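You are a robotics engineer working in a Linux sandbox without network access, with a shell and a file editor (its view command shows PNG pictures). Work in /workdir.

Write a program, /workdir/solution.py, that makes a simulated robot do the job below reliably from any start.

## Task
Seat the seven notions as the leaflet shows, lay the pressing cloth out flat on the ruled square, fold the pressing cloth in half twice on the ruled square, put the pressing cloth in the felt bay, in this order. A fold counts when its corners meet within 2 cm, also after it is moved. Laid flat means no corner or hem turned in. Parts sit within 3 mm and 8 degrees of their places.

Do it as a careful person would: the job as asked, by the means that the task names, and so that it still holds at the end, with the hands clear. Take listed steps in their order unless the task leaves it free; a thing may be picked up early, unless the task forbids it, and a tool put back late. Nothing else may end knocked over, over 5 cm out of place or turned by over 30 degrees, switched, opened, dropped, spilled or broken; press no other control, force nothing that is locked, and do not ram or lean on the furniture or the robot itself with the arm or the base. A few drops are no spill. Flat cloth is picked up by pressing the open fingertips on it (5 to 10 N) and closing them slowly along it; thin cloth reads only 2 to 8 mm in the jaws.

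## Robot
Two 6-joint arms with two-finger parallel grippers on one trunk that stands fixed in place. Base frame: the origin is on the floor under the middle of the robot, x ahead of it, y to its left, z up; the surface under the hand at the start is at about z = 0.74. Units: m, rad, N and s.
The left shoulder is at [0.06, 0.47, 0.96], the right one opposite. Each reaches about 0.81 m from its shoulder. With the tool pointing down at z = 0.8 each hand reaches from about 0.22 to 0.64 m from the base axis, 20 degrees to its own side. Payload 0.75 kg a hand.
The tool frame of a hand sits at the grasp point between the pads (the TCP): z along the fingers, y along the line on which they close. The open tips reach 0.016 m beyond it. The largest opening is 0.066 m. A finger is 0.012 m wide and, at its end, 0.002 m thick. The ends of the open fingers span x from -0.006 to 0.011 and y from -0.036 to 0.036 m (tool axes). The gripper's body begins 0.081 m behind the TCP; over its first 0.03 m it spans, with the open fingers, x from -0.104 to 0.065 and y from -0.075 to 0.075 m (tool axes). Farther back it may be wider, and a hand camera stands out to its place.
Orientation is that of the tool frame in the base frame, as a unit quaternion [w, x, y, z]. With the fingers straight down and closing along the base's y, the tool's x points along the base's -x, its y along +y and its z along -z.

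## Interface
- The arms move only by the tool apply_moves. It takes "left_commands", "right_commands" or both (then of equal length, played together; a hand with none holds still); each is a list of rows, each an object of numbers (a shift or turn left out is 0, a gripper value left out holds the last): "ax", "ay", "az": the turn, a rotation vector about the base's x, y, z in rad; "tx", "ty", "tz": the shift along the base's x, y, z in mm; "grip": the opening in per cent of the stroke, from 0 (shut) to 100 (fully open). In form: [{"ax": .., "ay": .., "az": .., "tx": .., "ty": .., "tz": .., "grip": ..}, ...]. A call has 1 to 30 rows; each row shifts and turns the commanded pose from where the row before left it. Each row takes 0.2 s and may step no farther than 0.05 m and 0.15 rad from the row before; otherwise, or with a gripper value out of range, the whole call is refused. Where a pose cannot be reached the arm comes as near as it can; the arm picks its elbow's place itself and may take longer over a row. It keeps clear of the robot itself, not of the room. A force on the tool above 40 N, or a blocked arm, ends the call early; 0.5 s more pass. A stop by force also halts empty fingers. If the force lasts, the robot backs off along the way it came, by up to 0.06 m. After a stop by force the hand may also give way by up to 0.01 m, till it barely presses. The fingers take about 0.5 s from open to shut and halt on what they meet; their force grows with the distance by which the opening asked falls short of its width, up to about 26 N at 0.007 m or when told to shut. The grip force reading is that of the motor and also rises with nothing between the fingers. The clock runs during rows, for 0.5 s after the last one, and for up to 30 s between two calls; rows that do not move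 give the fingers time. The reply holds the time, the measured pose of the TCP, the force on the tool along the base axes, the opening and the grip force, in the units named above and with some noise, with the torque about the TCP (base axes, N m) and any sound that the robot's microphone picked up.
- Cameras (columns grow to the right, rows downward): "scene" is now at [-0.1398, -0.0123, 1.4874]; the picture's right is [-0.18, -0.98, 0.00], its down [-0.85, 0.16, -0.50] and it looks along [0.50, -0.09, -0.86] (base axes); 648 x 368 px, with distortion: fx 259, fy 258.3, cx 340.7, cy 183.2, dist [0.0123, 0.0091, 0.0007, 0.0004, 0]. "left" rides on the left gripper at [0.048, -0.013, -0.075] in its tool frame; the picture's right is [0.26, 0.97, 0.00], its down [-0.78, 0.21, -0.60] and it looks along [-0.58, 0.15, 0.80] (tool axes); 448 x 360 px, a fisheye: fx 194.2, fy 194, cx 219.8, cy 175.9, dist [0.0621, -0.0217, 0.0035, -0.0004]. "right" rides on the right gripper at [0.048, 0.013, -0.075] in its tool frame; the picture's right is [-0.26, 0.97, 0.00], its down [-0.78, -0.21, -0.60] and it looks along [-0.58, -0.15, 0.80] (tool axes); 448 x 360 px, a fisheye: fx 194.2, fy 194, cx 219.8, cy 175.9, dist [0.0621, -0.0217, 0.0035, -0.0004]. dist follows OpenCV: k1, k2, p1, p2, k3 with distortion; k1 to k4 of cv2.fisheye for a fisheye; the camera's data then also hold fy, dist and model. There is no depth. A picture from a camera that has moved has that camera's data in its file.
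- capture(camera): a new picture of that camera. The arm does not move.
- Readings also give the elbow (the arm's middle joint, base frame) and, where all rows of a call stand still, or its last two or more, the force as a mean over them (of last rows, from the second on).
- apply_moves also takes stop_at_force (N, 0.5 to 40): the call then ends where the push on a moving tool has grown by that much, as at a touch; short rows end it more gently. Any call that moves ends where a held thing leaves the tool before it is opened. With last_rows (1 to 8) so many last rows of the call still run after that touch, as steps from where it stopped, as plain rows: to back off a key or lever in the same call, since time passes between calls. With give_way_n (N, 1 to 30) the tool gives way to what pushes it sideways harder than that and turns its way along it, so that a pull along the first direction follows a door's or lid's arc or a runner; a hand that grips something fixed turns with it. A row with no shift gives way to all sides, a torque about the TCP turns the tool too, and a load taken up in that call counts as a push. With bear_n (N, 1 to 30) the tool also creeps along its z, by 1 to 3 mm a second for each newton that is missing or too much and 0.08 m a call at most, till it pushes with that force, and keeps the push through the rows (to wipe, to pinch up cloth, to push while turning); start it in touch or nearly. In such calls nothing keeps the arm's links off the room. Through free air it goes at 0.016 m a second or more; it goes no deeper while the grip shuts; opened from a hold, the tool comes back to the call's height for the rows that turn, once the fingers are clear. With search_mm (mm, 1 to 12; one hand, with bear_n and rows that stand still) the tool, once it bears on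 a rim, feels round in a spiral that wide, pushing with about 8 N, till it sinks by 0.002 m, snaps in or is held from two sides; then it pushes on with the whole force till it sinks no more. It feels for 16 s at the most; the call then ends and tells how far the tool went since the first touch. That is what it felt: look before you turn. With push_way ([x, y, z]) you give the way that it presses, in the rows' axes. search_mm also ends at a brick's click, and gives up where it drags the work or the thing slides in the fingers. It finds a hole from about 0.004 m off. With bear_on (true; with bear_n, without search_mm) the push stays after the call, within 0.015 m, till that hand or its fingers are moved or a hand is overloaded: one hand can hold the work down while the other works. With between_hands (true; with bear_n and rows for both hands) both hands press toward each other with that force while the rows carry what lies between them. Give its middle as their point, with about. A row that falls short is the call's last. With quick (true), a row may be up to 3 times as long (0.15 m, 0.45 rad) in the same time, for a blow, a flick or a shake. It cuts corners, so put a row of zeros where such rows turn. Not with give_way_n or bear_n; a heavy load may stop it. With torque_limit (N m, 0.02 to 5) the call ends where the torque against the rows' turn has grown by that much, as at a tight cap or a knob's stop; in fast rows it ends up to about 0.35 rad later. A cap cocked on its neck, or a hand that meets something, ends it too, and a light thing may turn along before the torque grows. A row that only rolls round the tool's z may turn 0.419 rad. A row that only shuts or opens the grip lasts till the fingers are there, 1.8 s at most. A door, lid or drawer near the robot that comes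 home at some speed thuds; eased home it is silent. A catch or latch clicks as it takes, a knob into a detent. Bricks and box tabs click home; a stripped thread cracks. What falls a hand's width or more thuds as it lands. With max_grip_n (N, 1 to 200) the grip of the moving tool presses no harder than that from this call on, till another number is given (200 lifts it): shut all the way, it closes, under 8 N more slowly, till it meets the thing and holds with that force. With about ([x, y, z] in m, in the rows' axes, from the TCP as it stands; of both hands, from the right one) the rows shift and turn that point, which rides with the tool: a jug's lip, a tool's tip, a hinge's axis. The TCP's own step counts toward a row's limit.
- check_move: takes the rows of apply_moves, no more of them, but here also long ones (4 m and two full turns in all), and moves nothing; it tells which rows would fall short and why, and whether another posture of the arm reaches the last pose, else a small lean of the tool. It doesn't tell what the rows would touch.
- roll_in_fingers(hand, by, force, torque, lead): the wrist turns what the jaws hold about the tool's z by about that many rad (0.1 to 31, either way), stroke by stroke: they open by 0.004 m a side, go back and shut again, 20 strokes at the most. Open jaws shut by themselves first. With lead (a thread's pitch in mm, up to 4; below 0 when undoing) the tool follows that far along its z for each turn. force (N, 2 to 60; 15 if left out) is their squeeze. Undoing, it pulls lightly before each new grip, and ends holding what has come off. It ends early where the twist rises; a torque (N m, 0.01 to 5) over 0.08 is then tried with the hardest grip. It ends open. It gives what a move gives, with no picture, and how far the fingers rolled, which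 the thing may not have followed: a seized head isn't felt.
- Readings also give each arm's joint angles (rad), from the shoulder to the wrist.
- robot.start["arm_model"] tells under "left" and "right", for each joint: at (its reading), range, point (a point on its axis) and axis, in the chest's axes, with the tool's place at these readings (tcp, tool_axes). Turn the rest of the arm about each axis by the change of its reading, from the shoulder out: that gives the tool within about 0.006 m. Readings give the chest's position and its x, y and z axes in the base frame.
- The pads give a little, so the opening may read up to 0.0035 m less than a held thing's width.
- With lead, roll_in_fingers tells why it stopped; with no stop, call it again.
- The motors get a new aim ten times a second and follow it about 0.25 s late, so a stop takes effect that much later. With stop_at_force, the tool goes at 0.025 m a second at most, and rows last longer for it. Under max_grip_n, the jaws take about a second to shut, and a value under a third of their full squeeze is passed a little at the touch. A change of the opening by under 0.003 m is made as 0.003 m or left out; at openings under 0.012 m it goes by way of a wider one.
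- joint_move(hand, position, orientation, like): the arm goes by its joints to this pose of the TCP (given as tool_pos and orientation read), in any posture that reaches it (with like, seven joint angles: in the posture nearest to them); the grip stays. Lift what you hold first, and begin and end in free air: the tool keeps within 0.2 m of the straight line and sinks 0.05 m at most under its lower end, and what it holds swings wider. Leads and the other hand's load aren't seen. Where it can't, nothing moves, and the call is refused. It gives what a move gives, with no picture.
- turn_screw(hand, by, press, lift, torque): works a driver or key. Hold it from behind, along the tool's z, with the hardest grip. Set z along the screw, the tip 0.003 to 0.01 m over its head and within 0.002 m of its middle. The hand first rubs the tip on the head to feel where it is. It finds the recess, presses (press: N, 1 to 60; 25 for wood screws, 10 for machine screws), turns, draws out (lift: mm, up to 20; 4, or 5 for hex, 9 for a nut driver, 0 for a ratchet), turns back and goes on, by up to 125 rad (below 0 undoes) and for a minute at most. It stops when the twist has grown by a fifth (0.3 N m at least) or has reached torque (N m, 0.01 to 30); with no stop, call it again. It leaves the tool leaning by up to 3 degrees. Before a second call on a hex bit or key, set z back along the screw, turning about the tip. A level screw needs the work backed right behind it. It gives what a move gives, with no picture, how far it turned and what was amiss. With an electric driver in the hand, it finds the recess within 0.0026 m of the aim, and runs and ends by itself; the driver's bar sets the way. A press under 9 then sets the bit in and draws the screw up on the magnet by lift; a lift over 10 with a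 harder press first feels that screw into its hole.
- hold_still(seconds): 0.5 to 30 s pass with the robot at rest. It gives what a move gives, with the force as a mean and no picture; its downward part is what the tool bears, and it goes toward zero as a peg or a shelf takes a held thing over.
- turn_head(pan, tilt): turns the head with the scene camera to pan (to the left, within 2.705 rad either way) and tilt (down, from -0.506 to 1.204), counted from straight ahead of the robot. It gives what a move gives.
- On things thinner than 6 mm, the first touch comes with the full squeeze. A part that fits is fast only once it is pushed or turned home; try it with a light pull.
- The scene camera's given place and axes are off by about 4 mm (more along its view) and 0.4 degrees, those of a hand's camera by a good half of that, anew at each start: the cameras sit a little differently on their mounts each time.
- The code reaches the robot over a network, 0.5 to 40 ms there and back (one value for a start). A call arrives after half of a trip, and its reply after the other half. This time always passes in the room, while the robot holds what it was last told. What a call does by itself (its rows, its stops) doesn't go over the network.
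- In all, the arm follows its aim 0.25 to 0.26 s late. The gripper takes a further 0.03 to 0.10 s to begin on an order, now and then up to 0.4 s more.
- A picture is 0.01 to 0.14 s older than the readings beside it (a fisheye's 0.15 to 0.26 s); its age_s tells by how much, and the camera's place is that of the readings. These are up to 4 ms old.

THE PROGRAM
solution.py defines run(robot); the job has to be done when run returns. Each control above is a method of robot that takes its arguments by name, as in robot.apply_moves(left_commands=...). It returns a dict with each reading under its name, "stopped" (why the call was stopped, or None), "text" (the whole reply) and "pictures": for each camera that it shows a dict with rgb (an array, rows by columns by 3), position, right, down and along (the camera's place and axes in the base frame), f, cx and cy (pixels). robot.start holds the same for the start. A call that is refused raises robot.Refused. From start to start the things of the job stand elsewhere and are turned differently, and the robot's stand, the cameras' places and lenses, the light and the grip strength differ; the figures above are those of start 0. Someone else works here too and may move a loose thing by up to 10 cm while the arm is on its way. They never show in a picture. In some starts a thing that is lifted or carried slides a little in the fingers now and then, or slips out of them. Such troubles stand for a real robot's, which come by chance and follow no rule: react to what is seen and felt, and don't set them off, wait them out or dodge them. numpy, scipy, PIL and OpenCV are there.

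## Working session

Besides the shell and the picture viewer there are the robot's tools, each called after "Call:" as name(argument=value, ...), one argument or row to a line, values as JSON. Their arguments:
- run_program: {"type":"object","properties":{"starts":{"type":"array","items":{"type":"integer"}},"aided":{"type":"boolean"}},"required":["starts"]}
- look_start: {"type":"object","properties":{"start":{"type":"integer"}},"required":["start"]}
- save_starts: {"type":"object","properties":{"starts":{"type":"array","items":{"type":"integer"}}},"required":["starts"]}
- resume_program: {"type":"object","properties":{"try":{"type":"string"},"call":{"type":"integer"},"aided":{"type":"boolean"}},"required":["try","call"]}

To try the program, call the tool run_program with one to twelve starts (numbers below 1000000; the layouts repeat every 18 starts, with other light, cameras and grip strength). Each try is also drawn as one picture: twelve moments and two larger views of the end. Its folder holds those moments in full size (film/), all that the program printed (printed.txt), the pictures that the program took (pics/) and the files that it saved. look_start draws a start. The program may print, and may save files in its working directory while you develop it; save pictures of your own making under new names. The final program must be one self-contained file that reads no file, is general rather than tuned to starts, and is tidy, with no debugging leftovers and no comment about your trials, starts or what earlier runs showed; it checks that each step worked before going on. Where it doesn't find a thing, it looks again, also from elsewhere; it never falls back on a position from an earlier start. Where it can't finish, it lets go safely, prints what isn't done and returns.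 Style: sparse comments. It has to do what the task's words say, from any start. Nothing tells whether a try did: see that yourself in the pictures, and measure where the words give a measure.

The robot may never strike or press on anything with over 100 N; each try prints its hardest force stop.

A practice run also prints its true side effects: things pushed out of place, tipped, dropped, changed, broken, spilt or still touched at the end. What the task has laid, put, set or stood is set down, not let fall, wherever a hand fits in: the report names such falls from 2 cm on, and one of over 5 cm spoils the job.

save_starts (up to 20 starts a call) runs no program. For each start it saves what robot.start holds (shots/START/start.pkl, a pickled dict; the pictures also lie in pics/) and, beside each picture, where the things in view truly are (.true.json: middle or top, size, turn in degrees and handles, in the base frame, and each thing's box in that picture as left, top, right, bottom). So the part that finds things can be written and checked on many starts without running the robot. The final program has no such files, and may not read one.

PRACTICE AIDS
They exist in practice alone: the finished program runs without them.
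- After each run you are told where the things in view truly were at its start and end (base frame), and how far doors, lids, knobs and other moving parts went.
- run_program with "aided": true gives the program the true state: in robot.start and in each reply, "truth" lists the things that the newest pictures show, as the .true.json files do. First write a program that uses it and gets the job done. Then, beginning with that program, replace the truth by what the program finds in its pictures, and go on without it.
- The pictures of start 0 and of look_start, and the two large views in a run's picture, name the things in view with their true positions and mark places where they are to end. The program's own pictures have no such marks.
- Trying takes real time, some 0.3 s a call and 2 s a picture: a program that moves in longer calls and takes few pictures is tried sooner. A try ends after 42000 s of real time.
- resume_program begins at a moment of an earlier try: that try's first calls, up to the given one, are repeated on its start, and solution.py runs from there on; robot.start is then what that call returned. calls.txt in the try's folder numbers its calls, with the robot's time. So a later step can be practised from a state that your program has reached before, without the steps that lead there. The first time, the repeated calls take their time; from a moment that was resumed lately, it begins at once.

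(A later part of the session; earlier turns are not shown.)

```bash
cd /workdir && cat > e86.py <<'E'
exec(open('/workdir/e70.py').read()) if 0 else None
E
(cat e70.py; cat <<'E'
def carried(r,c,*st):
    keep('mid',_scene(RIG)); print(SPY.n,'carried',[mm(tip_of(x)) for x in RIG.arms],corners_mm().tolist())
    if Q.get('pics'):
        for a in RIG.arms: keep('mid '+a.name,RIG.look(a))
wrap_fn('carry',carried,Crease)
wrap_fn('take',lambda r,c:print('  ends',[mm(p)[:2] for p in c.ends.values()],[(int(np.degrees(yaw_and_lean(p.R)[0])),int(np.degrees(length(yaw_and_lean(p.R)[1])))) for p in c.poses.values()]),Crease)
E
) > e86.py; ./p.sh e86.py 194_start57 'Q=dict(first=2,last=2,pics=1)'; cat src/b_robot.py | sed -n 120,295p
```

```text
                break
        return way[:2] * angle

    def over(self, p, yaw=None):
        p = np.array(p, float)
        return Pose(p, tool_axes(self.outward(p) if yaw is None else yaw, self.lean_to_reach(p)))

    def reaches(self, pose, limit=REACH + 0.008):
        return length(pose([0, 0, -0.2]) - self.shoulder) < limit

    def between(self, a, b, part):
        (yaw_a, lean_a), (yaw_b, lean_b) = yaw_and_lean(a.R), yaw_and_lean(b.R)
        yaw_a, yaw_b = (self.outward(p) + wrap(yaw - self.outward(p)) for p, yaw in ((a.p, yaw_a), (b.p, yaw_b)))
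        return Pose(a.p + (b.p - a.p) * part, tool_axes(yaw_a + (yaw_b - yaw_a) * part, lean_a + (lean_b - lean_a) * part))

    def rows(self, poses, loads):
        """Rows through these poses that press down with these loads and allow for friction in the joints and below."""
        rows, q, slack = [], self.q, self.slack
        last = self.nominal(q + slack + self.strain)[0]
        for pose, before, load in zip(poses, poses[:1] + poses, loads):
            ahead = self.solve(pose, q)
            slack = np.clip(slack + np.clip(8 * (ahead - q), -1.2 * PLAY, 1.2 * PLAY), -PLAY, PLAY)
            J = self.nominal(ahead)[1][:3]
            way = (pose.p - before.p) * [1, 1, 0]
            self.strain = load * (DRAG * way / max(length(way), 0.002) - UP) @ J / STIFFNESS
            q, command = ahead, self.nominal(ahead + slack + self.strain)[0]
            step = last.twist_to(command)
            step /= max(1, length(step[:3]) / 0.049, length(step[3:]) / 0.148)
            last = last.nudged(step)
            rows.append(dict(zip(("tx", "ty", "tz", "ax", "ay", "az"), map(float, step * [1e3, 1e3, 1e3, 1, 1, 1]))))
        return rows, q + slack


class Rig:
    def __init__(self, robot):
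        self.robot = robot
        self.left, self.right = self.arms = [Arm(name, robot.start) for name in ("left", "right")]
        self.scene_fix = Pose(np.zeros(3), np.eye(3))
        self.gains = {camera: np.ones(3) for camera in ("scene", "left", "right")}
        self.mat = self.tray = None
        self.fixtures = []
        self.cloth_y, self.free = 0.0, (-1, 1)
        self.folded_side = None

    def take(self, reply):
        for arm in self.arms:
            arm.read(reply)
            if reply["stopped"]:
                arm.slack, arm.strain = np.zeros(6), np.zeros(6)
        self.reply = reply
        return not reply["stopped"] and "out of reach" not in reply["text"]

    def play(self, paths, grips=None, loads=0.0, **options):
        """Runs one pose a row for each arm; False if the call stopped or fell short.

        Cloth that shifts between moving fingers stops a call as if it had been lost, so the rows then go on.
        """
        first, count = 0, len(next(iter(paths.values())))
        while first < count:
            commands, aims = {}, {}
            for arm, poses in paths.items():
                rows, aims[arm] = arm.rows(poses[first:first + 30], np.broadcast_to(loads, count)[first:])
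                if grips and arm in grips:
                    for row, width in zip(rows, np.broadcast_to(grips[arm], count)[first:]):
                        row["grip"] = float(np.clip(100 * width / OPENING, 0, 100))
                commands[arm.name + "_commands"] = rows
            done = self.take(self.robot.apply_moves(**commands, **options))
            for arm, aim in aims.items():
                arm.slack, arm.strain = np.clip(aim - arm.q, -PLAY, PLAY) * done, arm.strain * done
            shifted = grips and re.search(r"row (\d+).*held thing left", self.reply["stopped"] or "")
            if not (done or shifted):
                if "other arm" in self.reply["text"]:
                    self.part()
                return False
            first += 30 if done else int(shifted[1])
        return True

    def part(self):
        """Frees hands that are in each other's way."""
        x, y, _ = 8 * unit(at_height(self.left.pose([0, 0, -0.12]) - self.right.pose([0, 0, -0.12]), 0))
        self.take(self.robot.apply_moves(**{arm.name + "_commands": [{"tx": float(arm.side * x), "ty": float(arm.side * y), "tz": 2.0}] * 3
                                            for arm in self.arms}))

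    def move(self, routes, step=0.03, grips=None, **options):
        """Takes the arms together along lists of waypoints, easing in and out."""
        routes = {arm: [arm.pose] + (route if isinstance(route, list) else [route]) for arm, route in routes.items()}
        legs = []
        for i in range(len(next(iter(routes.values()))) - 1):
            size = 1e-4
            for arm, route in routes.items():
                swing = 4 * length(route[i].twist_to(arm.between(route[i], route[i + 1], 0.25))[3:])
                size = max(size, length(route[i + 1].p - route[i].p) / step, swing / min(0.11, 8 * step))
            legs.append(size)
        marks = np.r_[0, np.cumsum(legs)]
        speeds = np.ones(int(np.ceil(marks[-1])))
        if marks[-1] * step > 0.012 and step > 0.006:
            speeds = np.r_[0.4, speeds, 0.5, 0.2, 0.05]
        places = np.interp(np.cumsum(speeds) / speeds.sum() * marks[-1], marks, np.arange(len(marks)))
        paths = {arm: [arm.between(route[i], route[i + 1], t - i) for t in places for i in [min(int(t), len(legs) - 1)]]
                 for arm, route in routes.items()}
        return self.play(paths, grips, **options)

    def settle(self, goals, within=0.0015, tries=4):
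        for _ in range(tries):
            misses = {arm: arm.pose.twist_to(goal) for arm, goal in goals.items()}
            off = {arm: goals[arm] for arm, miss in misses.items() if length(miss[:3]) > within or length(miss[3:]) > 0.015}
            if not off:
                return True
            if not self.move(off, step=0.01):
                return False
        return False

    def go(self, arm, route, step=0.03, width=None, within=0.004):
        route = route if isinstance(route, list) else [route]
        done = self.move({arm: route}, step, None if width is None else {arm: width})
        if done:
            self.settle({arm: route[-1]}, within)
        return done

    def grip(self, widths, rows=1, **options):
        """Takes the fingers to these openings, evenly over the rows."""
        commands = {arm.name + "_commands": [{"grip": float(np.clip(100 * w / OPENING, 0, 100))}
                                             for w in np.linspace(arm.width, width, rows + 1)[1:]]
                    for arm, width in widths.items()}
        return self.take(self.robot.apply_moves(**commands, **options))

    def let_go(self, arms, width, rows=3):
        for _ in range(3):
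            self.grip({arm: width for arm in arms}, rows)
            if all(arm.width > width - 0.004 for arm in arms):
                return

    def pause(self, seconds=0.5):
        self.take(self.robot.hold_still(seconds=seconds))

    def look(self, arm):
        self.pause()
        view = View(self.robot.capture(camera=arm.name)["pictures"][arm.name], self.gains[arm.name])
        view.mount = (arm.reading.inverse() * view.pose).shifted(-PAD - arm.mount_error)
        view.opening = arm.width
        return view.placed(arm.pose * view.mount)

    def scene(self):
        view = View(self.robot.capture(camera="scene")["pictures"]["scene"], self.gains["scene"])
        return view.placed(self.scene_fix * view.pose)

    def park(self, *arms):
        routes = {}
        for arm in arms:
            rest = arm.over([0.33, arm.side * 0.5, 1.02], 0.0)
            if length(rest.p - arm.pose.p) > 0.03:
                routes[arm] = [arm.pose.shifted(UP * np.clip(0.9 - arm.pose.p[2], 0, 0.2)), rest]
        if routes:
            self.move(routes, step=0.035)

    def make_way(self, arm):
        self.park(*(other for other in self.arms if other is not arm))


def tip_of(arm):
    return arm.pose([0, 0, TIP])


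def fingers_offset(view):
    """How far the open fingers lie from where the camera's given mount puts them."""
    curves = []
    for side in (1, -1):
        corners = FINGER_OUTLINE * [1, side, 1] - PAD
        for a, b, count in zip(corners, corners[1:], (14, 6, 14)):
            ends = [a + (b - a) * 0.15, b - (b - a) * 0.15]
            curves.append(segment(*ends[::-side], count))
    points, along = joined(curves)
    view, grey = view.placed(view.mount), view.rgb.mean(-1) / 255
    fit = Fit(lambda x: (view.project(points + x), view.project(points + x + 1e-4 * along)),
              lambda uv: rise(sample(grey, uv)), [0.003] * 3, [12, 8, 4, 2], least=0.08)
    return fit.x if fit.good.mean() > 0.7 else None
```

Call:
resume_program(
  try="194_start57",
  call=590,
  aided=true,
)

```text
start 57: the program ran to its end; ended at 950 s after 40 calls; force stops 0; side effects: none; picture: runs/195_start57/film.png
truly, at the start (base frame, m): blue cotton reel middle [0.334, 0.115, 0.764], turned -46.0 degrees; red cotton reel middle [0.315, 0.236, 0.764], turned -20.0 degrees; black cotton reel middle [0.345, 0.179, 0.764], turned -22.0 degrees; tailors thimble middle [0.392, 0.263, 0.755], turned -48.0 degrees; round tape measure middle [0.455, 0.065, 0.751], turned -150.0 degrees; little pincushion middle [0.266, 0.125, 0.763], turned 104.0 degrees; chalk pen middle [0.252, 0.062, 0.776], turned -48.0 degrees; pressing cloth middle [0.52, 0.241, 0.756], its own corners [[0.473, 0.346, 0.741], [0.46, 0.2, 0.74], [0.578, 0.187, 0.741], [0.589, 0.336, 0.741]], 30% lying open; ruled square top [0.4, -0.18, 0.74], turned -90.0 degrees; felt bay top [0.475, -0.515, 0.748], turned -90.0 degrees; pink notions tray middle [0.312, 0.165, 0.746], turned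 -90.0 degrees; leaflet middle [0.701, -0.163, 0.873], turned -93.0 degrees; wooden fitting tray middle [0.41, -0.515, 0.758], turned -90.0 degrees
truly, at the end (base frame, m): blue cotton reel middle [0.319, -0.426, 0.768], turned -113.0 degrees; red cotton reel middle [0.319, -0.485, 0.768], turned -139.0 degrees; black cotton reel middle [0.319, -0.545, 0.768], turned -144.0 degrees; tailors thimble middle [0.318, -0.605, 0.759], turned 180.0 degrees; round tape measure middle [0.26, -0.436, 0.759], turned -88.0 degrees; little pincushion middle [0.26, -0.52, 0.767], turned 27.0 degrees; chalk pen middle [0.26, -0.6, 0.78], turned -149.0 degrees; pressing cloth middle [0.329, -0.2, 0.743], its own corners [[0.412, -0.042, 0.747], [0.405, -0.059, 0.741], [0.374, -0.359, 0.741], [0.4, -0.34, 0.741]], 51% lying open; ruled square top [0.4, -0.18, 0.74], turned -90.0 degrees; felt bay top [0.472, -0.515, 0.748], turned -90.0 degrees; wooden fitting tray middle [0.407, -0.515, 0.758], turned -90.0 degrees; pink notions tray middle [0.31, 0.163, 0.746], turned -90.0 degrees
state at 893.4 893.5
17 carried [[18, 106, 33], [3, -153, 28]] [[144, 131, 7], [-105, 119, 14], [-88, -179, 1], [129, -168, 1]]
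21 take True [1.9, 1.9]
  ends [[13, 124], [3, -169]] [(-91, 26), (88, 5)]
23 carried [[163, 97, 170], [149, -158, 159]] [[202, 130, 43], [176, 114, 42], [156, -178, 40], [161, -163, 29]]
31 carried [[-125, 119, 9], [-129, -146, 12]] [[14, 143, 7], [6, 125, 1], [-21, -175, 1], [2, -157, 1]]
37 first_fold True [30.5, 29.5]
== call 40 t 949.8 f1
    [[12, 138, 7], [5, 121, 1], [-26, -179, 1], [0, -160, 1]] top 27 [19, 32]
    area 0.477 0.93 17 [([-135, 125], 2), ([-143, -163], 4), ([1, -177], 19), ([9, 131], -3)]
```

```bash
cd /workdir && cat > tr3.py <<'E'
from dev import *
ims=[]; S=float(sys.argv[4])
for r in sys.argv[1].split(','):
    for v in views(r):
        if re.search(sys.argv[2],v.tag):
            im=cv2.resize(upright(v)[0:360,44:404],None,fx=S,fy=S,interpolation=cv2.INTER_CUBIC) if v.fisheye else zoom(v,tpos(v,'pressing cloth'),0.2,round(360*S))[0]
            ims.append(label(im,f'{r[:3]}/{r[9:]} {v.call} {v.tag}'))
show('a',montage(ims,int(sys.argv[3]),1.0))
E
python3 tr3.py 195_start57 'mid|first' 4 1.05
```

```text
(no output)
```

View /workdir/view/a.png

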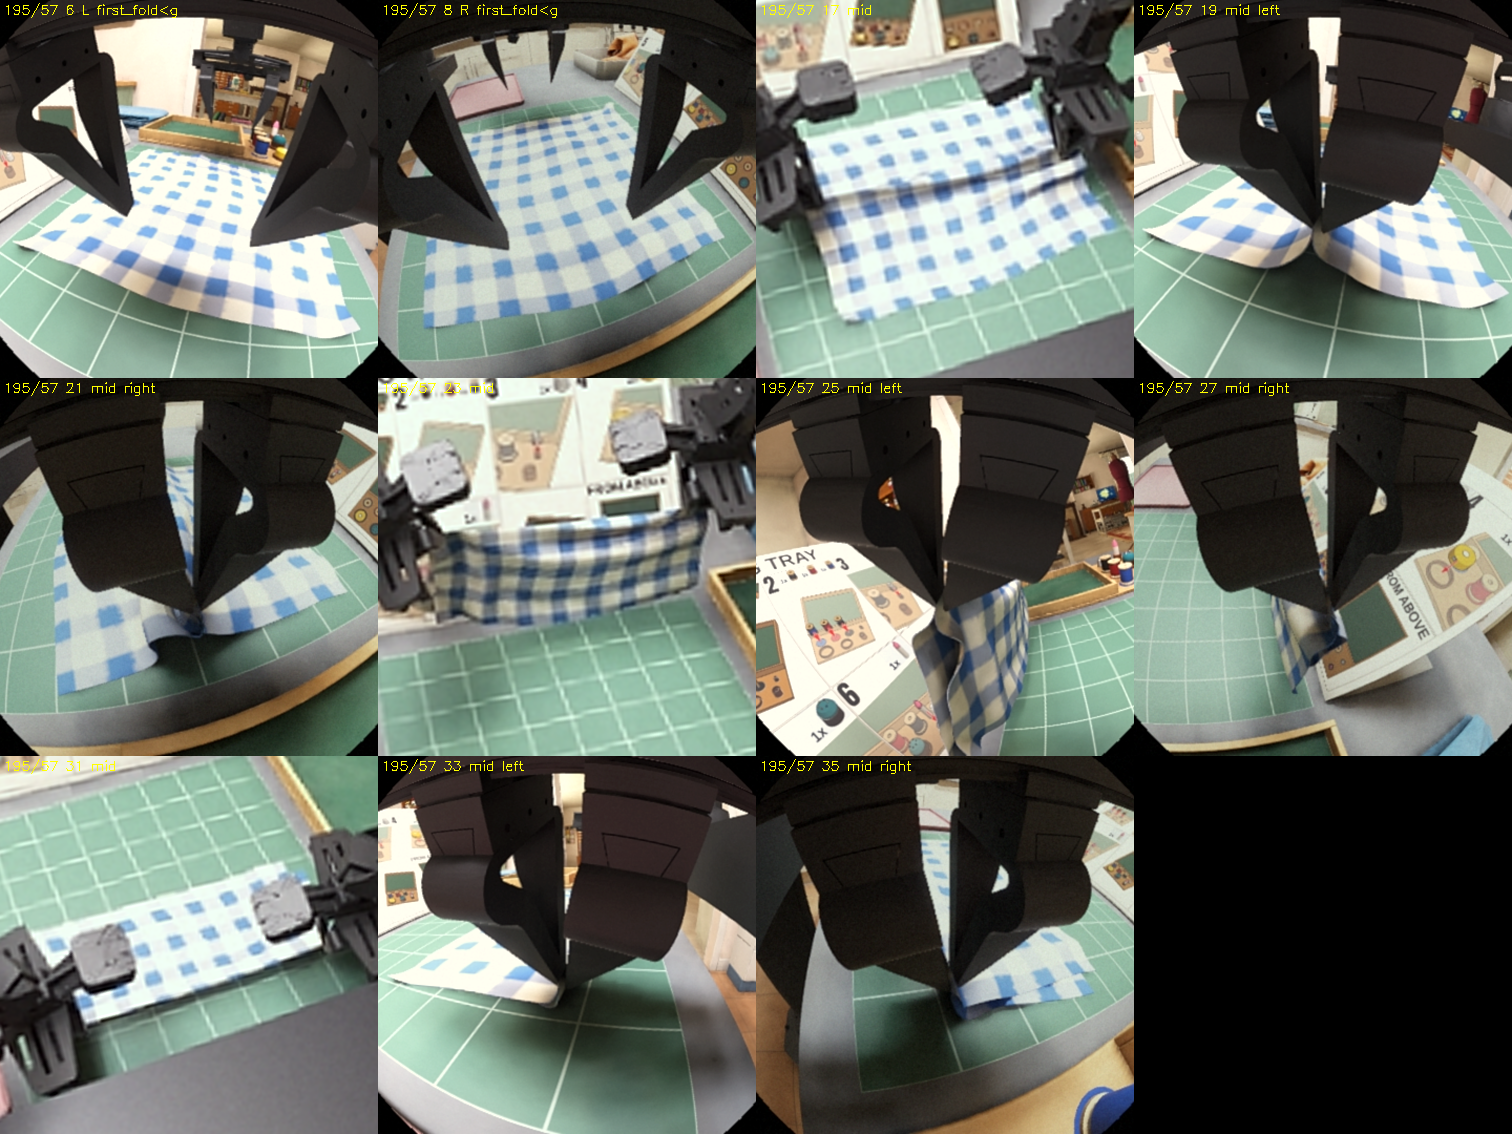

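```bash
cd /workdir && cat >> e86.py <<'E'
def peek(tag):
    def f(r,*a):
        if Q.get('peek'):
            keep('mid '+tag,RIG.look(RIG.right)); print(SPY.n,tag,[mm(tip_of(x)) for x in RIG.arms],corners_mm().tolist(),[a.force.round().tolist() for a in RIG.arms])
    return f
wrap_fn('press',peek('press')); wrap_fn('gather',peek('gather')); wrap_fn('carry',peek('carry'),Crease)
E
./p.sh e86.py 194_start57 'Q=dict(first=2,last=2,peek=1)'
```

```text
(no output)
```

Call:
resume_program(
  try="194_start57",
  call=590,
  aided=true,
)

```text
start 57: the program ran to its end; ended at 955 s after 38 calls; force stops 0; side effects: none; picture: runs/196_start57/film.png
truly, at the start (base frame, m): blue cotton reel middle [0.334, 0.115, 0.764], turned -46.0 degrees; red cotton reel middle [0.315, 0.236, 0.764], turned -20.0 degrees; black cotton reel middle [0.345, 0.179, 0.764], turned -22.0 degrees; tailors thimble middle [0.392, 0.263, 0.755], turned -48.0 degrees; round tape measure middle [0.455, 0.065, 0.751], turned -150.0 degrees; little pincushion middle [0.266, 0.125, 0.763], turned 104.0 degrees; chalk pen middle [0.252, 0.062, 0.776], turned -48.0 degrees; pressing cloth middle [0.52, 0.241, 0.756], its own corners [[0.473, 0.346, 0.741], [0.46, 0.2, 0.74], [0.578, 0.187, 0.741], [0.589, 0.336, 0.741]], 30% lying open; ruled square top [0.4, -0.18, 0.74], turned -90.0 degrees; felt bay top [0.475, -0.515, 0.748], turned -90.0 degrees; pink notions tray middle [0.312, 0.165, 0.746], turned -90.0 degrees; leaflet middle [0.701, -0.163, 0.873], turned -93.0 degrees; wooden fitting tray middle [0.41, -0.515, 0.758], turned -90.0 degrees
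truly, at the end (base frame, m): blue cotton reel middle [0.319, -0.426, 0.768], turned -113.0 degrees; red cotton reel middle [0.319, -0.485, 0.768], turned -139.0 degrees; black cotton reel middle [0.319, -0.545, 0.768], turned -144.0 degrees; tailors thimble middle [0.318, -0.605, 0.759], turned 180.0 degrees; round tape measure middle [0.26, -0.436, 0.759], turned -88.0 degrees; little pincushion middle [0.26, -0.52, 0.767], turned 27.0 degrees; chalk pen middle [0.26, -0.6, 0.78], turned -149.0 degrees; pressing cloth middle [0.335, -0.197, 0.742], its own corners [[0.415, -0.043, 0.749], [0.41, -0.049, 0.741], [0.399, -0.346, 0.742], [0.4, -0.342, 0.742]], 53% lying open; ruled square top [0.4, -0.18, 0.74], turned -90.0 degrees; felt bay top [0.472, -0.515, 0.748], turned -90.0 degrees; wooden fitting tray middle [0.407, -0.515, 0.758], turned -90.0 degrees; pink notions tray middle [0.31, 0.163, 0.746], turned -90.0 degrees
state at 893.4 893.5
16 press [[13, 110, 4], [5, -151, 2]] [[161, 130, 9], [-130, 135, 14], [-146, -162, 1], [146, -167, 1]] [[-5.0, 7.0, 6.0], [-7.0, -2.0, 18.0]]
19 gather [[12, 109, 4], [10, -151, 2]] [[145, 138, 6], [-115, 133, 14], [-122, -166, 1], [140, -163, 1]] [[10.0, -10.0, 7.0], [-3.0, -1.0, 13.0]]
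21 carried [[14, 109, 31], [-6, -155, 27]] [[145, 127, 7], [-106, 136, 14], [-128, -161, 1], [121, -171, 1]]
23 carry [[14, 109, 31], [-6, -155, 27]] [[145, 127, 7], [-106, 136, 14], [-128, -161, 1], [121, -171, 1]] [[13.0, -18.0, -5.0], [5.0, 2.0, -6.0]]
23 take True [1.9, 1.9]
  ends [[13, 124], [3, -169]] [(-91, 26), (88, 5)]
25 carried [[163, 101, 170], [145, -161, 156]] [[206, 129, 41], [181, 123, 47], [151, -164, 21], [154, -163, 27]]
27 carry [[163, 101, 170], [146, -161, 156]] [[205, 129, 41], [181, 124, 47], [152, -164, 21], [153, -163, 27]] [[-14.0, 13.0, -0.0], [-8.0, -2.0, 0.0]]
   [call 30 stop] None ["right hand out of reach, approached as far as the arm can: row 3 (row 3: the arm would meet the robot's body; short by 0.003 m and 0.0 rad)"]
31 carried [[-123, 118, 8], [-130, -150, 10]] [[16, 138, 6], [11, 132, 1], [-2, -165, 2], [-1, -162, 2]]
33 carry [[-123, 119, 8], [-130, -150, 10]] [[16, 138, 6], [11, 132, 1], [-2, -165, 2], [-1, -162, 2]] [[-0.0, -0.0, 4.0], [-0.0, 2.0, 3.0]]
   [call 35 stop] None ["right hand out of reach, approached as far as the arm can: row 1 (row 1: the arm would meet the robot's body; short by 0.008 m and 0.0 rad)"]
35 first_fold False [29.8, 29.8]
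35 put_down None [29.8, 29.8]
== call 38 t 955.4 f1
    [[15, 137, 9], [10, 131, 1], [-1, -166, 2], [0, -162, 2]] top 13 [4, 11]
    area 0.483 0.97 6 [([-135, 127], 2), ([-146, -169], 6), ([-6, -159], -5), ([6, 128], -10)]
```

```bash
cd /workdir && python3 - <<'E'
from dev import *
V=[v for v in views('196_start57') if v.fisheye][1:5]
show('a',montage([label(big(upright(v)[110:330,60:400],2.2),v.tag) for v in V],2,1.0))
E
```

```text
(no output)
```

View /workdir/view/a.png

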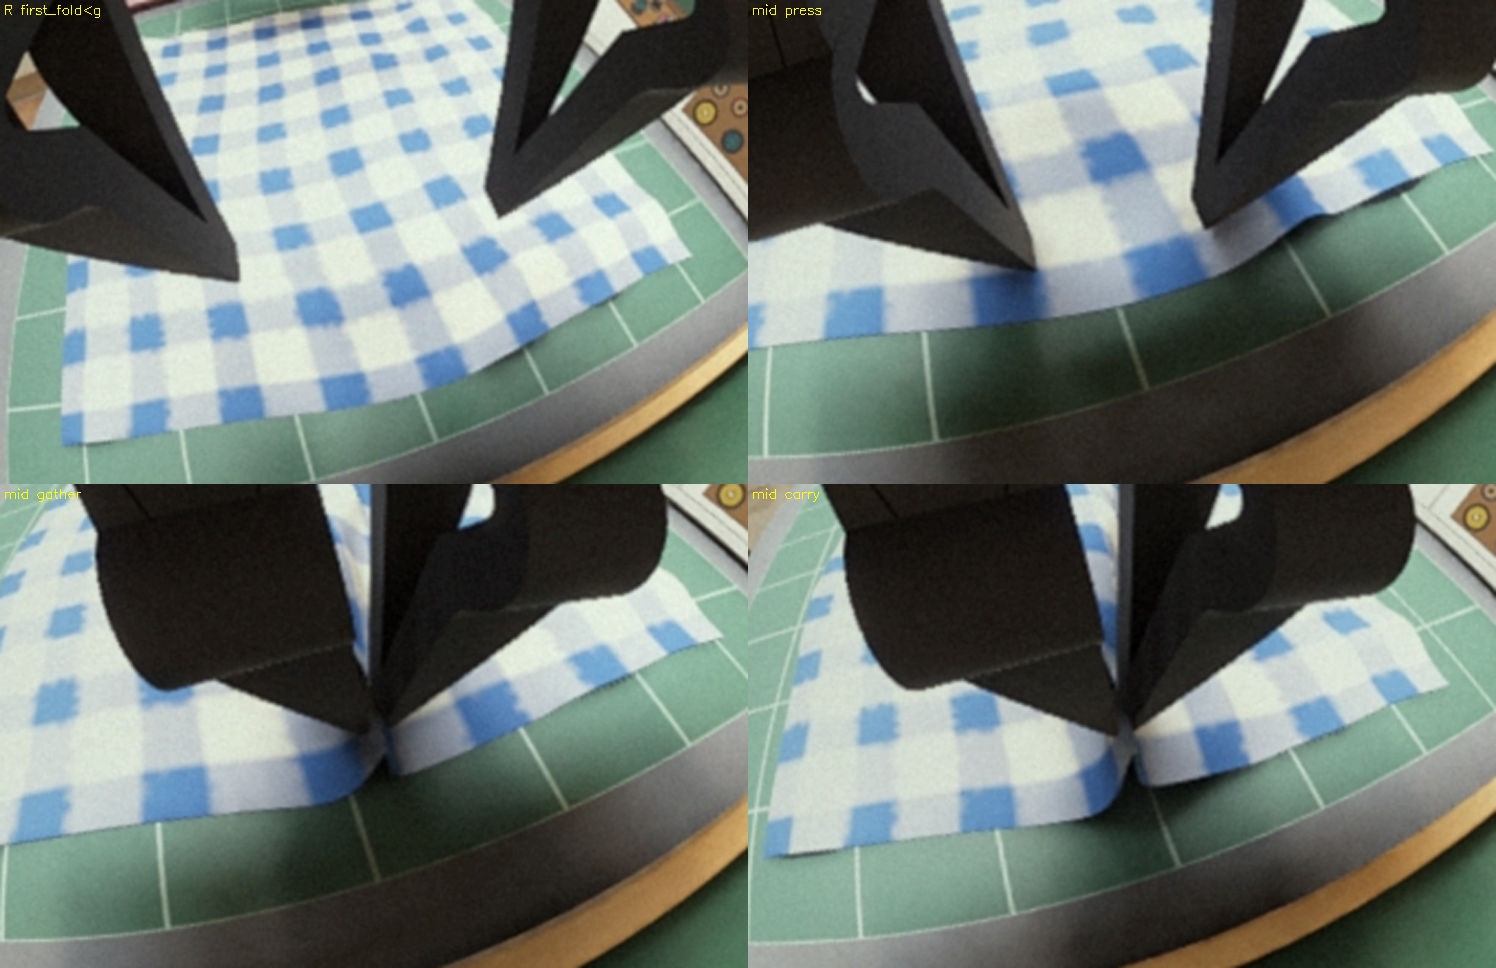

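```bash
cd /workdir && python3 - <<'E'
p='src/g_cloth.py'; s=open(p).read()
s=s.replace('''def smooth(rig):''','''def pull_square(rig):
    """Draws the corners of a rucked sheet back to their places, the near ones first."""
    for pair, x in (((0, 1), -1), ((3, 2), 1)):
        corners, paths = survey(rig).sheet(), {}
        for arm, i in zip(rig.arms, pair if corners else ()):
            outward = cloth_place(rig).R @ [x, arm.side, 0]
            start, end = at_height(corners[i].tip - 0.025 * outward, TABLE), cloth_place(rig).p + (CLOTH / 2 - 0.023) * outward
            paths[arm] = [fingertip(arm, p) for p in np.linspace(start, end, 12)]
        if paths:
            draw_along(rig, paths)


def smooth(rig):''')
open(p,'w').write(s)
E
(cat e70.py; cat <<'E'
def chain(robot):
    global NOTIONS
    if 'STATE' in globals(): rig,L,R=resume(robot); cloth=survey(rig)
    else:
        rig,L,R=begin(robot); NOTIONS=the_notions(); find_tray(rig,NOTIONS); make_room(rig,NOTIONS)
        cloth=hang_and_lay(rig) and smooth(rig)
    if not cloth: return
    BRIEF2.clear(); V=Q['V']; res={k:[] for k in V}
    def take(self):
        v=dict(dict(w=0.042,load=8.0,pause=0,pace=0.006),**V[name]); before=corners_mm()
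        press(rig,self.poses,dict.fromkeys(self.poses,v['w']),v['load'])
        if v['pause']: rig.pause(v['pause'])
        ok=rig.grip(dict.fromkeys(self.poses,0.0),int(v['w']/v['pace'])+1) or rig.grip(dict.fromkeys(self.poses,0.0),3) and 0
        self.carry((0,0.03)); T=corners_mm(); fl,fr,nl,nr=[int(np.argmax(before[:,:2]@w)) for w in ((1,1),(1,-1),(-1,1),(-1,-1))]
        for a in rig.arms: look_on_mat(rig,a); LOG[-1].update(tag='lifted '+name+a.name[0],spot=tip_of(a))
        T=corners_mm(); a,b=T[fl]-T[nl],T[fr]-T[nr]
        res[name].append(f"{a[0]}/{b[0]}/{(a[1]+b[1])//2}"+('' if all(map(holds_cloth,rig.arms)) else '!')+('' if ok else 's')); print(SPY.n,name,res[name][-1],before.tolist(),T.tolist())
        self.carry((0,0.006)); rig.let_go(rig.arms,0.04); lift(rig,*rig.arms)
        return False
    Crease.take=take
    try:
        for k in range(Q['n']):
            name=list(V)[k%len(V)]
            first_fold(rig,cloth); pull_square(rig); cloth=survey(rig)
            if not lies_as(cloth,WHOLE) or max(c.short for c in cloth.sheet())>0.02: cloth=smooth(rig)
            if not cloth: break
    finally: BRIEF2[:]=[k+' '+' '.join(v) for k,v in res.items()]
E
) > e87.py; ./p.sh e87.py '' 'Q=dict(brief=1,n=12,V=dict(A={},B=dict(pause=0.6),C=dict(pause=0.6,pace=0.003),D=dict(pause=0.6,w=0.036,load=6)))'
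```

```text
(no output)
```

Call:
run_program(
  starts=[57,58,61,66,67,68],
  aided=true,
)

```text
start 57: the program ran to its end; ended at 1239 s after 685 calls; force stops 0; side effects: none; picture: runs/197_start57/film.png
truly, at the start (base frame, m): blue cotton reel middle [0.334, 0.115, 0.764], turned -46.0 degrees; red cotton reel middle [0.315, 0.236, 0.764], turned -20.0 degrees; black cotton reel middle [0.345, 0.179, 0.764], turned -22.0 degrees; tailors thimble middle [0.392, 0.263, 0.755], turned -48.0 degrees; round tape measure middle [0.455, 0.065, 0.751], turned -150.0 degrees; little pincushion middle [0.266, 0.125, 0.763], turned 104.0 degrees; chalk pen middle [0.252, 0.062, 0.776], turned -48.0 degrees; pressing cloth middle [0.52, 0.241, 0.756], its own corners [[0.473, 0.346, 0.741], [0.46, 0.2, 0.74], [0.578, 0.187, 0.741], [0.589, 0.336, 0.741]], 30% lying open; ruled square top [0.4, -0.18, 0.74], turned -90.0 degrees; felt bay top [0.475, -0.515, 0.748], turned -90.0 degrees; pink notions tray middle [0.312, 0.165, 0.746], turned -90.0 degrees; leaflet middle [0.701, -0.163, 0.873], turned -93.0 degrees; wooden fitting tray middle [0.41, -0.515, 0.758], turned -90.0 degrees
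truly, at the end (base frame, m): blue cotton reel middle [0.334, 0.115, 0.764], turned -46.0 degrees; red cotton reel middle [0.315, 0.236, 0.764], turned -20.0 degrees; black cotton reel middle [0.345, 0.179, 0.764], turned -22.0 degrees; tailors thimble middle [0.392, 0.263, 0.755], turned -48.0 degrees; round tape measure middle [0.448, 0.055, 0.751], turned -161.0 degrees; little pincushion middle [0.266, 0.125, 0.763], turned 104.0 degrees; chalk pen middle [0.252, 0.062, 0.776], turned -48.0 degrees; pressing cloth middle [0.41, -0.189, 0.741], its own corners [[0.556, -0.026, 0.746], [0.271, -0.058, 0.756], [0.268, -0.34, 0.741], [0.562, -0.324, 0.741]], 98% lying open; ruled square top [0.4, -0.18, 0.74], turned -90.0 degrees; felt bay top [0.475, -0.515, 0.748], turned -90.0 degrees; wooden fitting tray middle [0.41, -0.515, 0.758], turned -90.0 degrees; pink notions tray middle [0.312, 0.165, 0.746], turned -90.0 degrees
A 251/250/13 247/237/26 251/253/24 | B 251/250/18s 252/253/20 250/249/21 | C 250/238/21 247/232/32 249/230/27 | D 254/248/24 253/251/23 254/252/18

start 58: the program ran to its end; ended at 1248 s after 691 calls; force stops 0; side effects: none; picture: runs/197_start58/film.png
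truly, at the start (base frame, m): blue cotton reel middle [0.434, 0.161, 0.764], turned 82.0 degrees; red cotton reel middle [0.382, 0.104, 0.764], turned 111.0 degrees; black cotton reel middle [0.446, 0.226, 0.764], turned 150.0 degrees; tailors thimble middle [0.295, 0.111, 0.755], turned 57.0 degrees; round tape measure middle [0.352, 0.318, 0.755], turned 94.0 degrees; little pincushion middle [0.322, 0.226, 0.763], turned 37.0 degrees; chalk pen middle [0.349, 0.177, 0.776], turned -177.0 degrees; pressing cloth middle [0.57, 0.291, 0.756], its own corners [[0.523, 0.396, 0.741], [0.51, 0.25, 0.74], [0.628, 0.237, 0.741], [0.639, 0.386, 0.741]], 30% lying open; ruled square top [0.45, -0.13, 0.74], turned -90.0 degrees; felt bay top [0.525, -0.465, 0.748], turned -90.0 degrees; pink notions tray middle [0.375, 0.215, 0.746], turned -90.0 degrees
truly, at the end (base frame, m): blue cotton reel middle [0.434, 0.161, 0.764], turned 82.0 degrees; red cotton reel middle [0.382, 0.104, 0.764], turned 111.0 degrees; black cotton reel middle [0.446, 0.226, 0.764], turned 150.0 degrees; tailors thimble middle [0.295, 0.111, 0.755], turned 57.0 degrees; round tape measure middle [0.352, 0.318, 0.755], turned 94.0 degrees; little pincushion middle [0.322, 0.226, 0.763], turned 37.0 degrees; chalk pen middle [0.349, 0.177, 0.776], turned -177.0 degrees; pressing cloth middle [0.443, -0.139, 0.741], its own corners [[0.587, 0.023, 0.741], [0.303, -0.006, 0.757], [0.298, -0.288, 0.741], [0.594, -0.275, 0.743]], 98% lying open; ruled square top [0.45, -0.13, 0.74], turned -90.0 degrees; felt bay top [0.525, -0.465, 0.748], turned -90.0 degrees; wooden fitting tray middle [0.46, -0.465, 0.758], turned -90.0 degrees; pink notions tray middle [0.375, 0.215, 0.746], turned -90.0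 degrees
A 255/253/18 233/245/30s 236/254/25 | B 237/249/28 239/252/20 232/251/24 | C 241/249/24 233/249/23s 234/252/23 | D 255/250/17 227/247/28 254/252/18

start 61: the program ran to its end; ended at 433 s after 229 calls; force stops 0; side effects: none; picture: runs/197_start61/film.png
truly, at the start (base frame, m): blue cotton reel middle [0.395, 0.175, 0.764], turned -127.0 degrees; red cotton reel middle [0.454, 0.154, 0.76], turned 123.0 degrees; black cotton reel middle [0.283, 0.157, 0.764], turned -37.0 degrees; tailors thimble middle [0.269, 0.211, 0.755], turned -139.0 degrees; round tape measure middle [0.269, 0.373, 0.755], turned -46.0 degrees; little pincushion middle [0.379, 0.358, 0.763], turned 43.0 degrees; chalk pen middle [0.339, 0.217, 0.776], turned 12.0 degrees; pressing cloth middle [0.52, 0.341, 0.756], its own corners [[0.473, 0.446, 0.741], [0.46, 0.3, 0.74], [0.578, 0.287, 0.741], [0.589, 0.436, 0.741]], 30% lying open; ruled square top [0.4, -0.08, 0.74], turned -90.0 degrees; felt bay top [0.475, -0.415, 0.748], turned -90.0 degrees; pink notions tray middle [0.325, 0.265, 0.746], turned -90.0 degrees; patched orange t-shirt middle [0.756, 0.321, 0.778], its own corners (two of the hem, then the upper outer ends) [[0.786, 0.298, 0.745], [0.728, 0.309, 0.745], [0.661, 0.288, 0.745], [0.806, 0.364, 0.745]], the middle of its top edge [0.721, 0.325, 0.804], 17% lying open; mending basket middle [0.745, 0.315, 0.767], turned -90.0 degrees
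truly, at the end (base frame, m): blue cotton reel middle [0.395, 0.175, 0.764], turned -127.0 degrees; red cotton reel middle [0.442, 0.141, 0.76], turned 98.0 degrees; black cotton reel middle [0.283, 0.157, 0.764], turned -37.0 degrees; tailors thimble middle [0.269, 0.211, 0.755], turned -139.0 degrees; round tape measure middle [0.269, 0.373, 0.755], turned -46.0 degrees; little pincushion middle [0.379, 0.358, 0.763], turned 43.0 degrees; chalk pen middle [0.339, 0.217, 0.776], turned 12.0 degrees; pressing cloth middle [0.414, -0.087, 0.741], its own corners [[0.543, 0.075, 0.748], [0.292, 0.026, 0.741], [0.279, -0.23, 0.741], [0.568, -0.208, 0.741]], 93% lying open; ruled square top [0.4, -0.08, 0.74], turned -90.0 degrees; felt bay top [0.475, -0.415, 0.748], turned -90.0 degrees; pink notions tray middle [0.325, 0.265, 0.746], turned -90.0 degrees; wooden fitting tray middle [0.41, -0.415, 0.758], turned -90.0 degrees; folded blue t-shirt middle [0.705, -0.47, 0.771], turned -89.0 degrees
A  | B  | C  | D

start 66: the program ran to its end; ended at 1264 s after 720 calls; force stops 0; side effects: none; picture: runs/197_start66/film.png
truly, at the start (base frame, m): blue cotton reel middle [0.375, 0.069, 0.764], turned -90.0 degrees; red cotton reel middle [0.365, 0.268, 0.764], turned -70.0 degrees; black cotton reel middle [0.375, 0.197, 0.764], turned -90.0 degrees; tailors thimble middle [0.325, 0.063, 0.755], turned -112.0 degrees; round tape measure middle [0.258, 0.258, 0.755], turned -13.0 degrees; little pincushion middle [0.294, 0.141, 0.763], turned 36.0 degrees; chalk pen middle [0.43, 0.063, 0.772], turned 117.0 degrees; pressing cloth middle [0.52, 0.241, 0.756], its own corners [[0.473, 0.346, 0.741], [0.46, 0.2, 0.74], [0.578, 0.187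, 0.741], [0.589, 0.336, 0.741]], 30% lying open; ruled square top [0.4, -0.18, 0.74], turned -90.0 degrees; felt bay top [0.475, -0.515, 0.748], turned -90.0 degrees; pink notions tray middle [0.325, 0.165, 0.746], turned -90.0 degrees; patched orange t-shirt middle [0.756, 0.221, 0.778], its own corners (two of the hem, then the upper outer ends) [[0.786, 0.198, 0.745], [0.728, 0.209, 0.745], [0.661, 0.188, 0.745], [0.806, 0.264, 0.745]], the middle of its top edge [0.721, 0.225, 0.804], 17% lying open; mending basket middle [0.745, 0.215, 0.767], turned -90.0 degrees; leaflet middle [0.705, -0.216, 0.873], turned -88.0 degrees
truly, at the end (base frame, m): blue cotton reel middle [0.375, 0.069, 0.764], turned -90.0 degrees; red cotton reel middle [0.365, 0.268, 0.764], turned -70.0 degrees; black cotton reel middle [0.375, 0.197, 0.764], turned -90.0 degrees; tailors thimble middle [0.325, 0.063, 0.755], turned -112.0 degrees; round tape measure middle [0.258, 0.258, 0.755], turned -14.0 degrees; little pincushion middle [0.294, 0.141, 0.763], turned 36.0 degrees; chalk pen middle [0.428, 0.061, 0.772], turned 115.0 degrees; pressing cloth middle [0.42, -0.187, 0.741], its own corners [[0.566, -0.027, 0.747], [0.276, -0.052, 0.756], [0.276, -0.337, 0.741], [0.572, -0.326, 0.741]], 100% lying open; ruled square top [0.4, -0.18, 0.74], turned -90.0 degrees; felt bay top [0.475, -0.515, 0.748], turned -90.0 degrees; wooden fitting tray middle [0.41, -0.515, 0.758], turned -90.0 degrees; pink notions tray middle [0.325, 0.165, 0.746], turned -90.0 degrees
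A 248/255/-3 254/252/11 252/251/22 | B 251/253/14 254/250/12 233/247/29s | C 253/251/13s 236/249/24 250/253/12 | D 254/255/12 251/253/6 254/254/14

start 67: the program ran to its end; ended at 1199 s after 674 calls; force stops 0; side effects: none; picture: runs/197_start67/film.png
truly, at the start (base frame, m): blue cotton reel middle [0.455, 0.136, 0.76], turned -50.0 degrees; red cotton reel middle [0.359, 0.211, 0.764], turned 135.0 degrees; black cotton reel middle [0.364, 0.159, 0.764], turned -175.0 degrees; tailors thimble middle [0.312, 0.133, 0.755], turned -170.0 degrees; round tape measure middle [0.29, 0.281, 0.755], turned -139.0 degrees; little pincushion middle [0.244, 0.199, 0.763], turned 153.0 degrees; chalk pen middle [0.231, 0.13, 0.776], turned -21.0 degrees; pressing cloth middle [0.52, 0.291, 0.756], its own corners [[0.473, 0.396, 0.741], [0.46, 0.25, 0.74], [0.578, 0.237, 0.741], [0.589, 0.386, 0.741]], 30% lying open; ruled square top [0.4, -0.13, 0.74], turned -90.0 degrees; felt bay top [0.475, -0.465, 0.748], turned -90.0 degrees; pink notions tray middle [0.309, 0.204, 0.746], turned -87.0 degrees; leaflet middle [0.713, -0.093, 0.873], turned -88.0 degrees
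truly, at the end (base frame, m): blue cotton reel middle [0.441, 0.116, 0.76], turned -87.0 degrees; red cotton reel middle [0.359, 0.211, 0.764], turned 135.0 degrees; black cotton reel middle [0.364, 0.159, 0.764], turned -175.0 degrees; tailors thimble middle [0.312, 0.133, 0.755], turned -170.0 degrees; round tape measure middle [0.29, 0.281, 0.755], turned -139.0 degrees; little pincushion middle [0.244, 0.199, 0.763], turned 153.0 degrees; chalk pen middle [0.231, 0.13, 0.776], turned -21.0 degrees; pressing cloth middle [0.418, -0.14, 0.742], its own corners [[0.565, 0.021, 0.745], [0.285, -0.011, 0.76], [0.272, -0.285, 0.741], [0.564, -0.278, 0.741]], 97% lying open; ruled square top [0.4, -0.13, 0.74], turned -90.0 degrees; felt bay top [0.475, -0.465, 0.748], turned -90.0 degrees; wooden fitting tray middle [0.41, -0.465, 0.758], turned -90.0 degrees; pink notions tray middle [0.309, 0.204, 0.746], turned -87.0 degrees
A 250/226/14 221/251/27 241/254/20 | B 224/225/44s 244/248/23 245/253/22 | C 246/235/26 245/247/22 244/250/21s | D 243/253/22 249/250/30 242/249/31

start 68: the program ran to its end; ended at 315 s after 168 calls; force stops 0; side effects: none; picture: runs/197_start68/film.png
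truly, at the start (base frame, m): blue cotton reel middle [0.342, 0.061, 0.764], turned -137.0 degrees; red cotton reel middle [0.307, 0.25, 0.764], turned -177.0 degrees; black cotton reel middle [0.238, 0.152, 0.764], turned 111.0 degrees; tailors thimble middle [0.436, 0.111, 0.751], turned 168.0 degrees; round tape measure middle [0.253, 0.268, 0.755], turned 0.0 degrees; little pincushion middle [0.327, 0.124, 0.763], turned 93.0 degrees; chalk pen middle [0.319, 0.181, 0.776], turned 94.0 degrees; pressing cloth middle [0.519, 0.241, 0.756], its own corners [[0.473, 0.346, 0.741], [0.46, 0.2, 0.74], [0.578, 0.187, 0.741], [0.589, 0.336, 0.741]], 30% lying open; ruled square top [0.4, -0.18, 0.74], turned -90.0 degrees; felt bay top [0.475, -0.515, 0.748], turned -90.0 degrees; pink notions tray middle [0.313, 0.165, 0.746], turned -93.0 degrees; leaflet middle [0.714, -0.143, 0.873], turned -89.0 degrees
truly, at the end (base frame, m): blue cotton reel middle [0.342, 0.061, 0.764], turned -137.0 degrees; red cotton reel middle [0.307, 0.25, 0.764], turned -177.0 degrees; black cotton reel middle [0.238, 0.152, 0.764], turned 111.0 degrees; tailors thimble middle [0.417, 0.089, 0.751], turned 146.0 degrees; round tape measure middle [0.253, 0.268, 0.755], turned 0.0 degrees; little pincushion middle [0.327, 0.124, 0.763], turned 93.0 degrees; chalk pen middle [0.319, 0.181, 0.776], turned 94.0 degrees; pressing cloth middle [0.397, -0.197, 0.741], its own corners [[0.554, -0.052, 0.752], [0.262, -0.04, 0.755], [0.243, -0.335, 0.741], [0.542, -0.346, 0.741]], 99% lying open; ruled square top [0.4, -0.18, 0.74], turned -90.0 degrees; felt bay top [0.475, -0.515, 0.748], turned -90.0 degrees; pink notions tray middle [0.313, 0.165, 0.746], turned -93.0 degrees; wooden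 fitting tray middle [0.41, -0.515, 0.758], turned -90.0 degrees
35 seated 0.3 | 168 flat NO 0.99
```

```bash
cd /workdir; for s in 61 68; do echo "-- $s"; ./lg.sh 197 $s "choose_pair" 30 170; done; python3 tr3.py 197_start61,197_start68 'close_look|^state$' 5 0.85
```

```text
-- 61
54 choose_pair ([([-39,150],(0,0),0.36),([106,85],(0,1),0.31)],([0.,0.,0.])) [0.0,0.0]
65 pinch right [76. 72. 1.] yaw 84 lean 11 drift [-3. 0. 13.] w 0.0022 True
80 pinch left [ -2. 136. 0.] yaw -94 lean 0 drift [ 0. -0. 15.] w 0.0014 True
80 take_two_corners True [1.4,2.2]
85 lay_out True [1.6,2.2]
 diags seen [413,376] true [414. 328.] [252. 239. 285. 286.]
109 square_up True [0.0,0.0]
 diags seen [412,362] true [414. 328.] [252. 239. 285. 286.]
112 square_up False [0.0,0.0]
115 close_look ([180,141],4,2) [65.9,0.0]
 115 t 218.0 flat
 [[188,145,7],[-62,115,1],[-137,-112,1],[147,-138,1]] top 18 []
 area 0.904 0.9 10 [([-115,103],6),([-133,-109],-1),([154,-139],5),([188,149],14)]
118 first_fold False [65.9,65.9]
 [call 125 stop] stopped in row 4 (left hand): the arm was blocked (hand on the other arm); the commanded pose is now the measured one []
 diags seen [407,390] true [424. 351.] [261. 266. 289. 287.]
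155 square_up True [0.0,0.0]
 diags seen [408,380] true [424. 351.] [261. 266. 289. 287.]
158 square_up False [0.0,0.0]
161 close_look ([-107,139],21,860) [65.9,0.0]
174 sweep_out None [13.0,0.0]
 diags seen [382,398] true [401. 363.] [256. 262. 287. 278.]
177 square_up False [13.0,0.0]
180 close_look ([-130,157],25,808) [65.9,0.0]
193 sweep_out None [12.8,0.0]
 diags seen [386,398] true [414. 359.] [261. 264. 290. 283.]
204 square_up True [0.0,0.0]
 diags seen [395,392] true [414. 359.] [261. 264. 290. 283.]
207 square_up False [0.0,0.0]
210 close_look ([-127,119],32,747) [65.9,0.0]
-- 68
65 choose_pair ([([-71,155],(0,0),0.5),([101,102],(0,1),0.26)],([0.,0.,0.])) [0.0,0.0]
76 pinch right [70. 84. 0.] yaw 90 lean 0 drift [ 2. 1. 19.] w 0.0018 True
88 pinch left [-46. 135. 1.] yaw -81 lean 8 drift [ 6. 3. 19.] w 0.0018 True
88 take_two_corners True [1.8,1.8]
93 lay_out True [1.7,1.7]
 diags seen [414,412] true [423. 389.] [280. 280. 293. 297.]
108 square_up False [0.0,0.0]
111 close_look ([-125,132],14,137) [66.0,0.0]
124 sweep_out None [13.0,0.0]
 diags seen [410,425] true [420. 412.] [290. 292. 299. 295.]
127 square_up False [13.0,0.0]
130 close_look ([-134,141],16,55) [66.0,0.0]
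143 sweep_out None [13.0,0.0]
 diags seen [411,428] true [420. 415.] [293. 294. 299. 294.]
146 square_up False [13.0,0.0]
149 close_look ([-136,143],13,66) [66.0,0.0]
162 sweep_out None [12.8,0.0]
 diags seen [410,429] true [420. 415.] [292. 296. 299. 294.]
165 square_up False [12.8,0.0]
168 close_look ([-139,143],16,12) [66.0,0.0]
 168 t 315.2 flat
 [[154,128,12],[-138,140,15],[-157,-155,1],[142,-166,1]] top 15 []
 area 0.995 1.0 8 [([-144,150],12),([-155,-153],0),([146,-166],3),([151,121],-9)]
```

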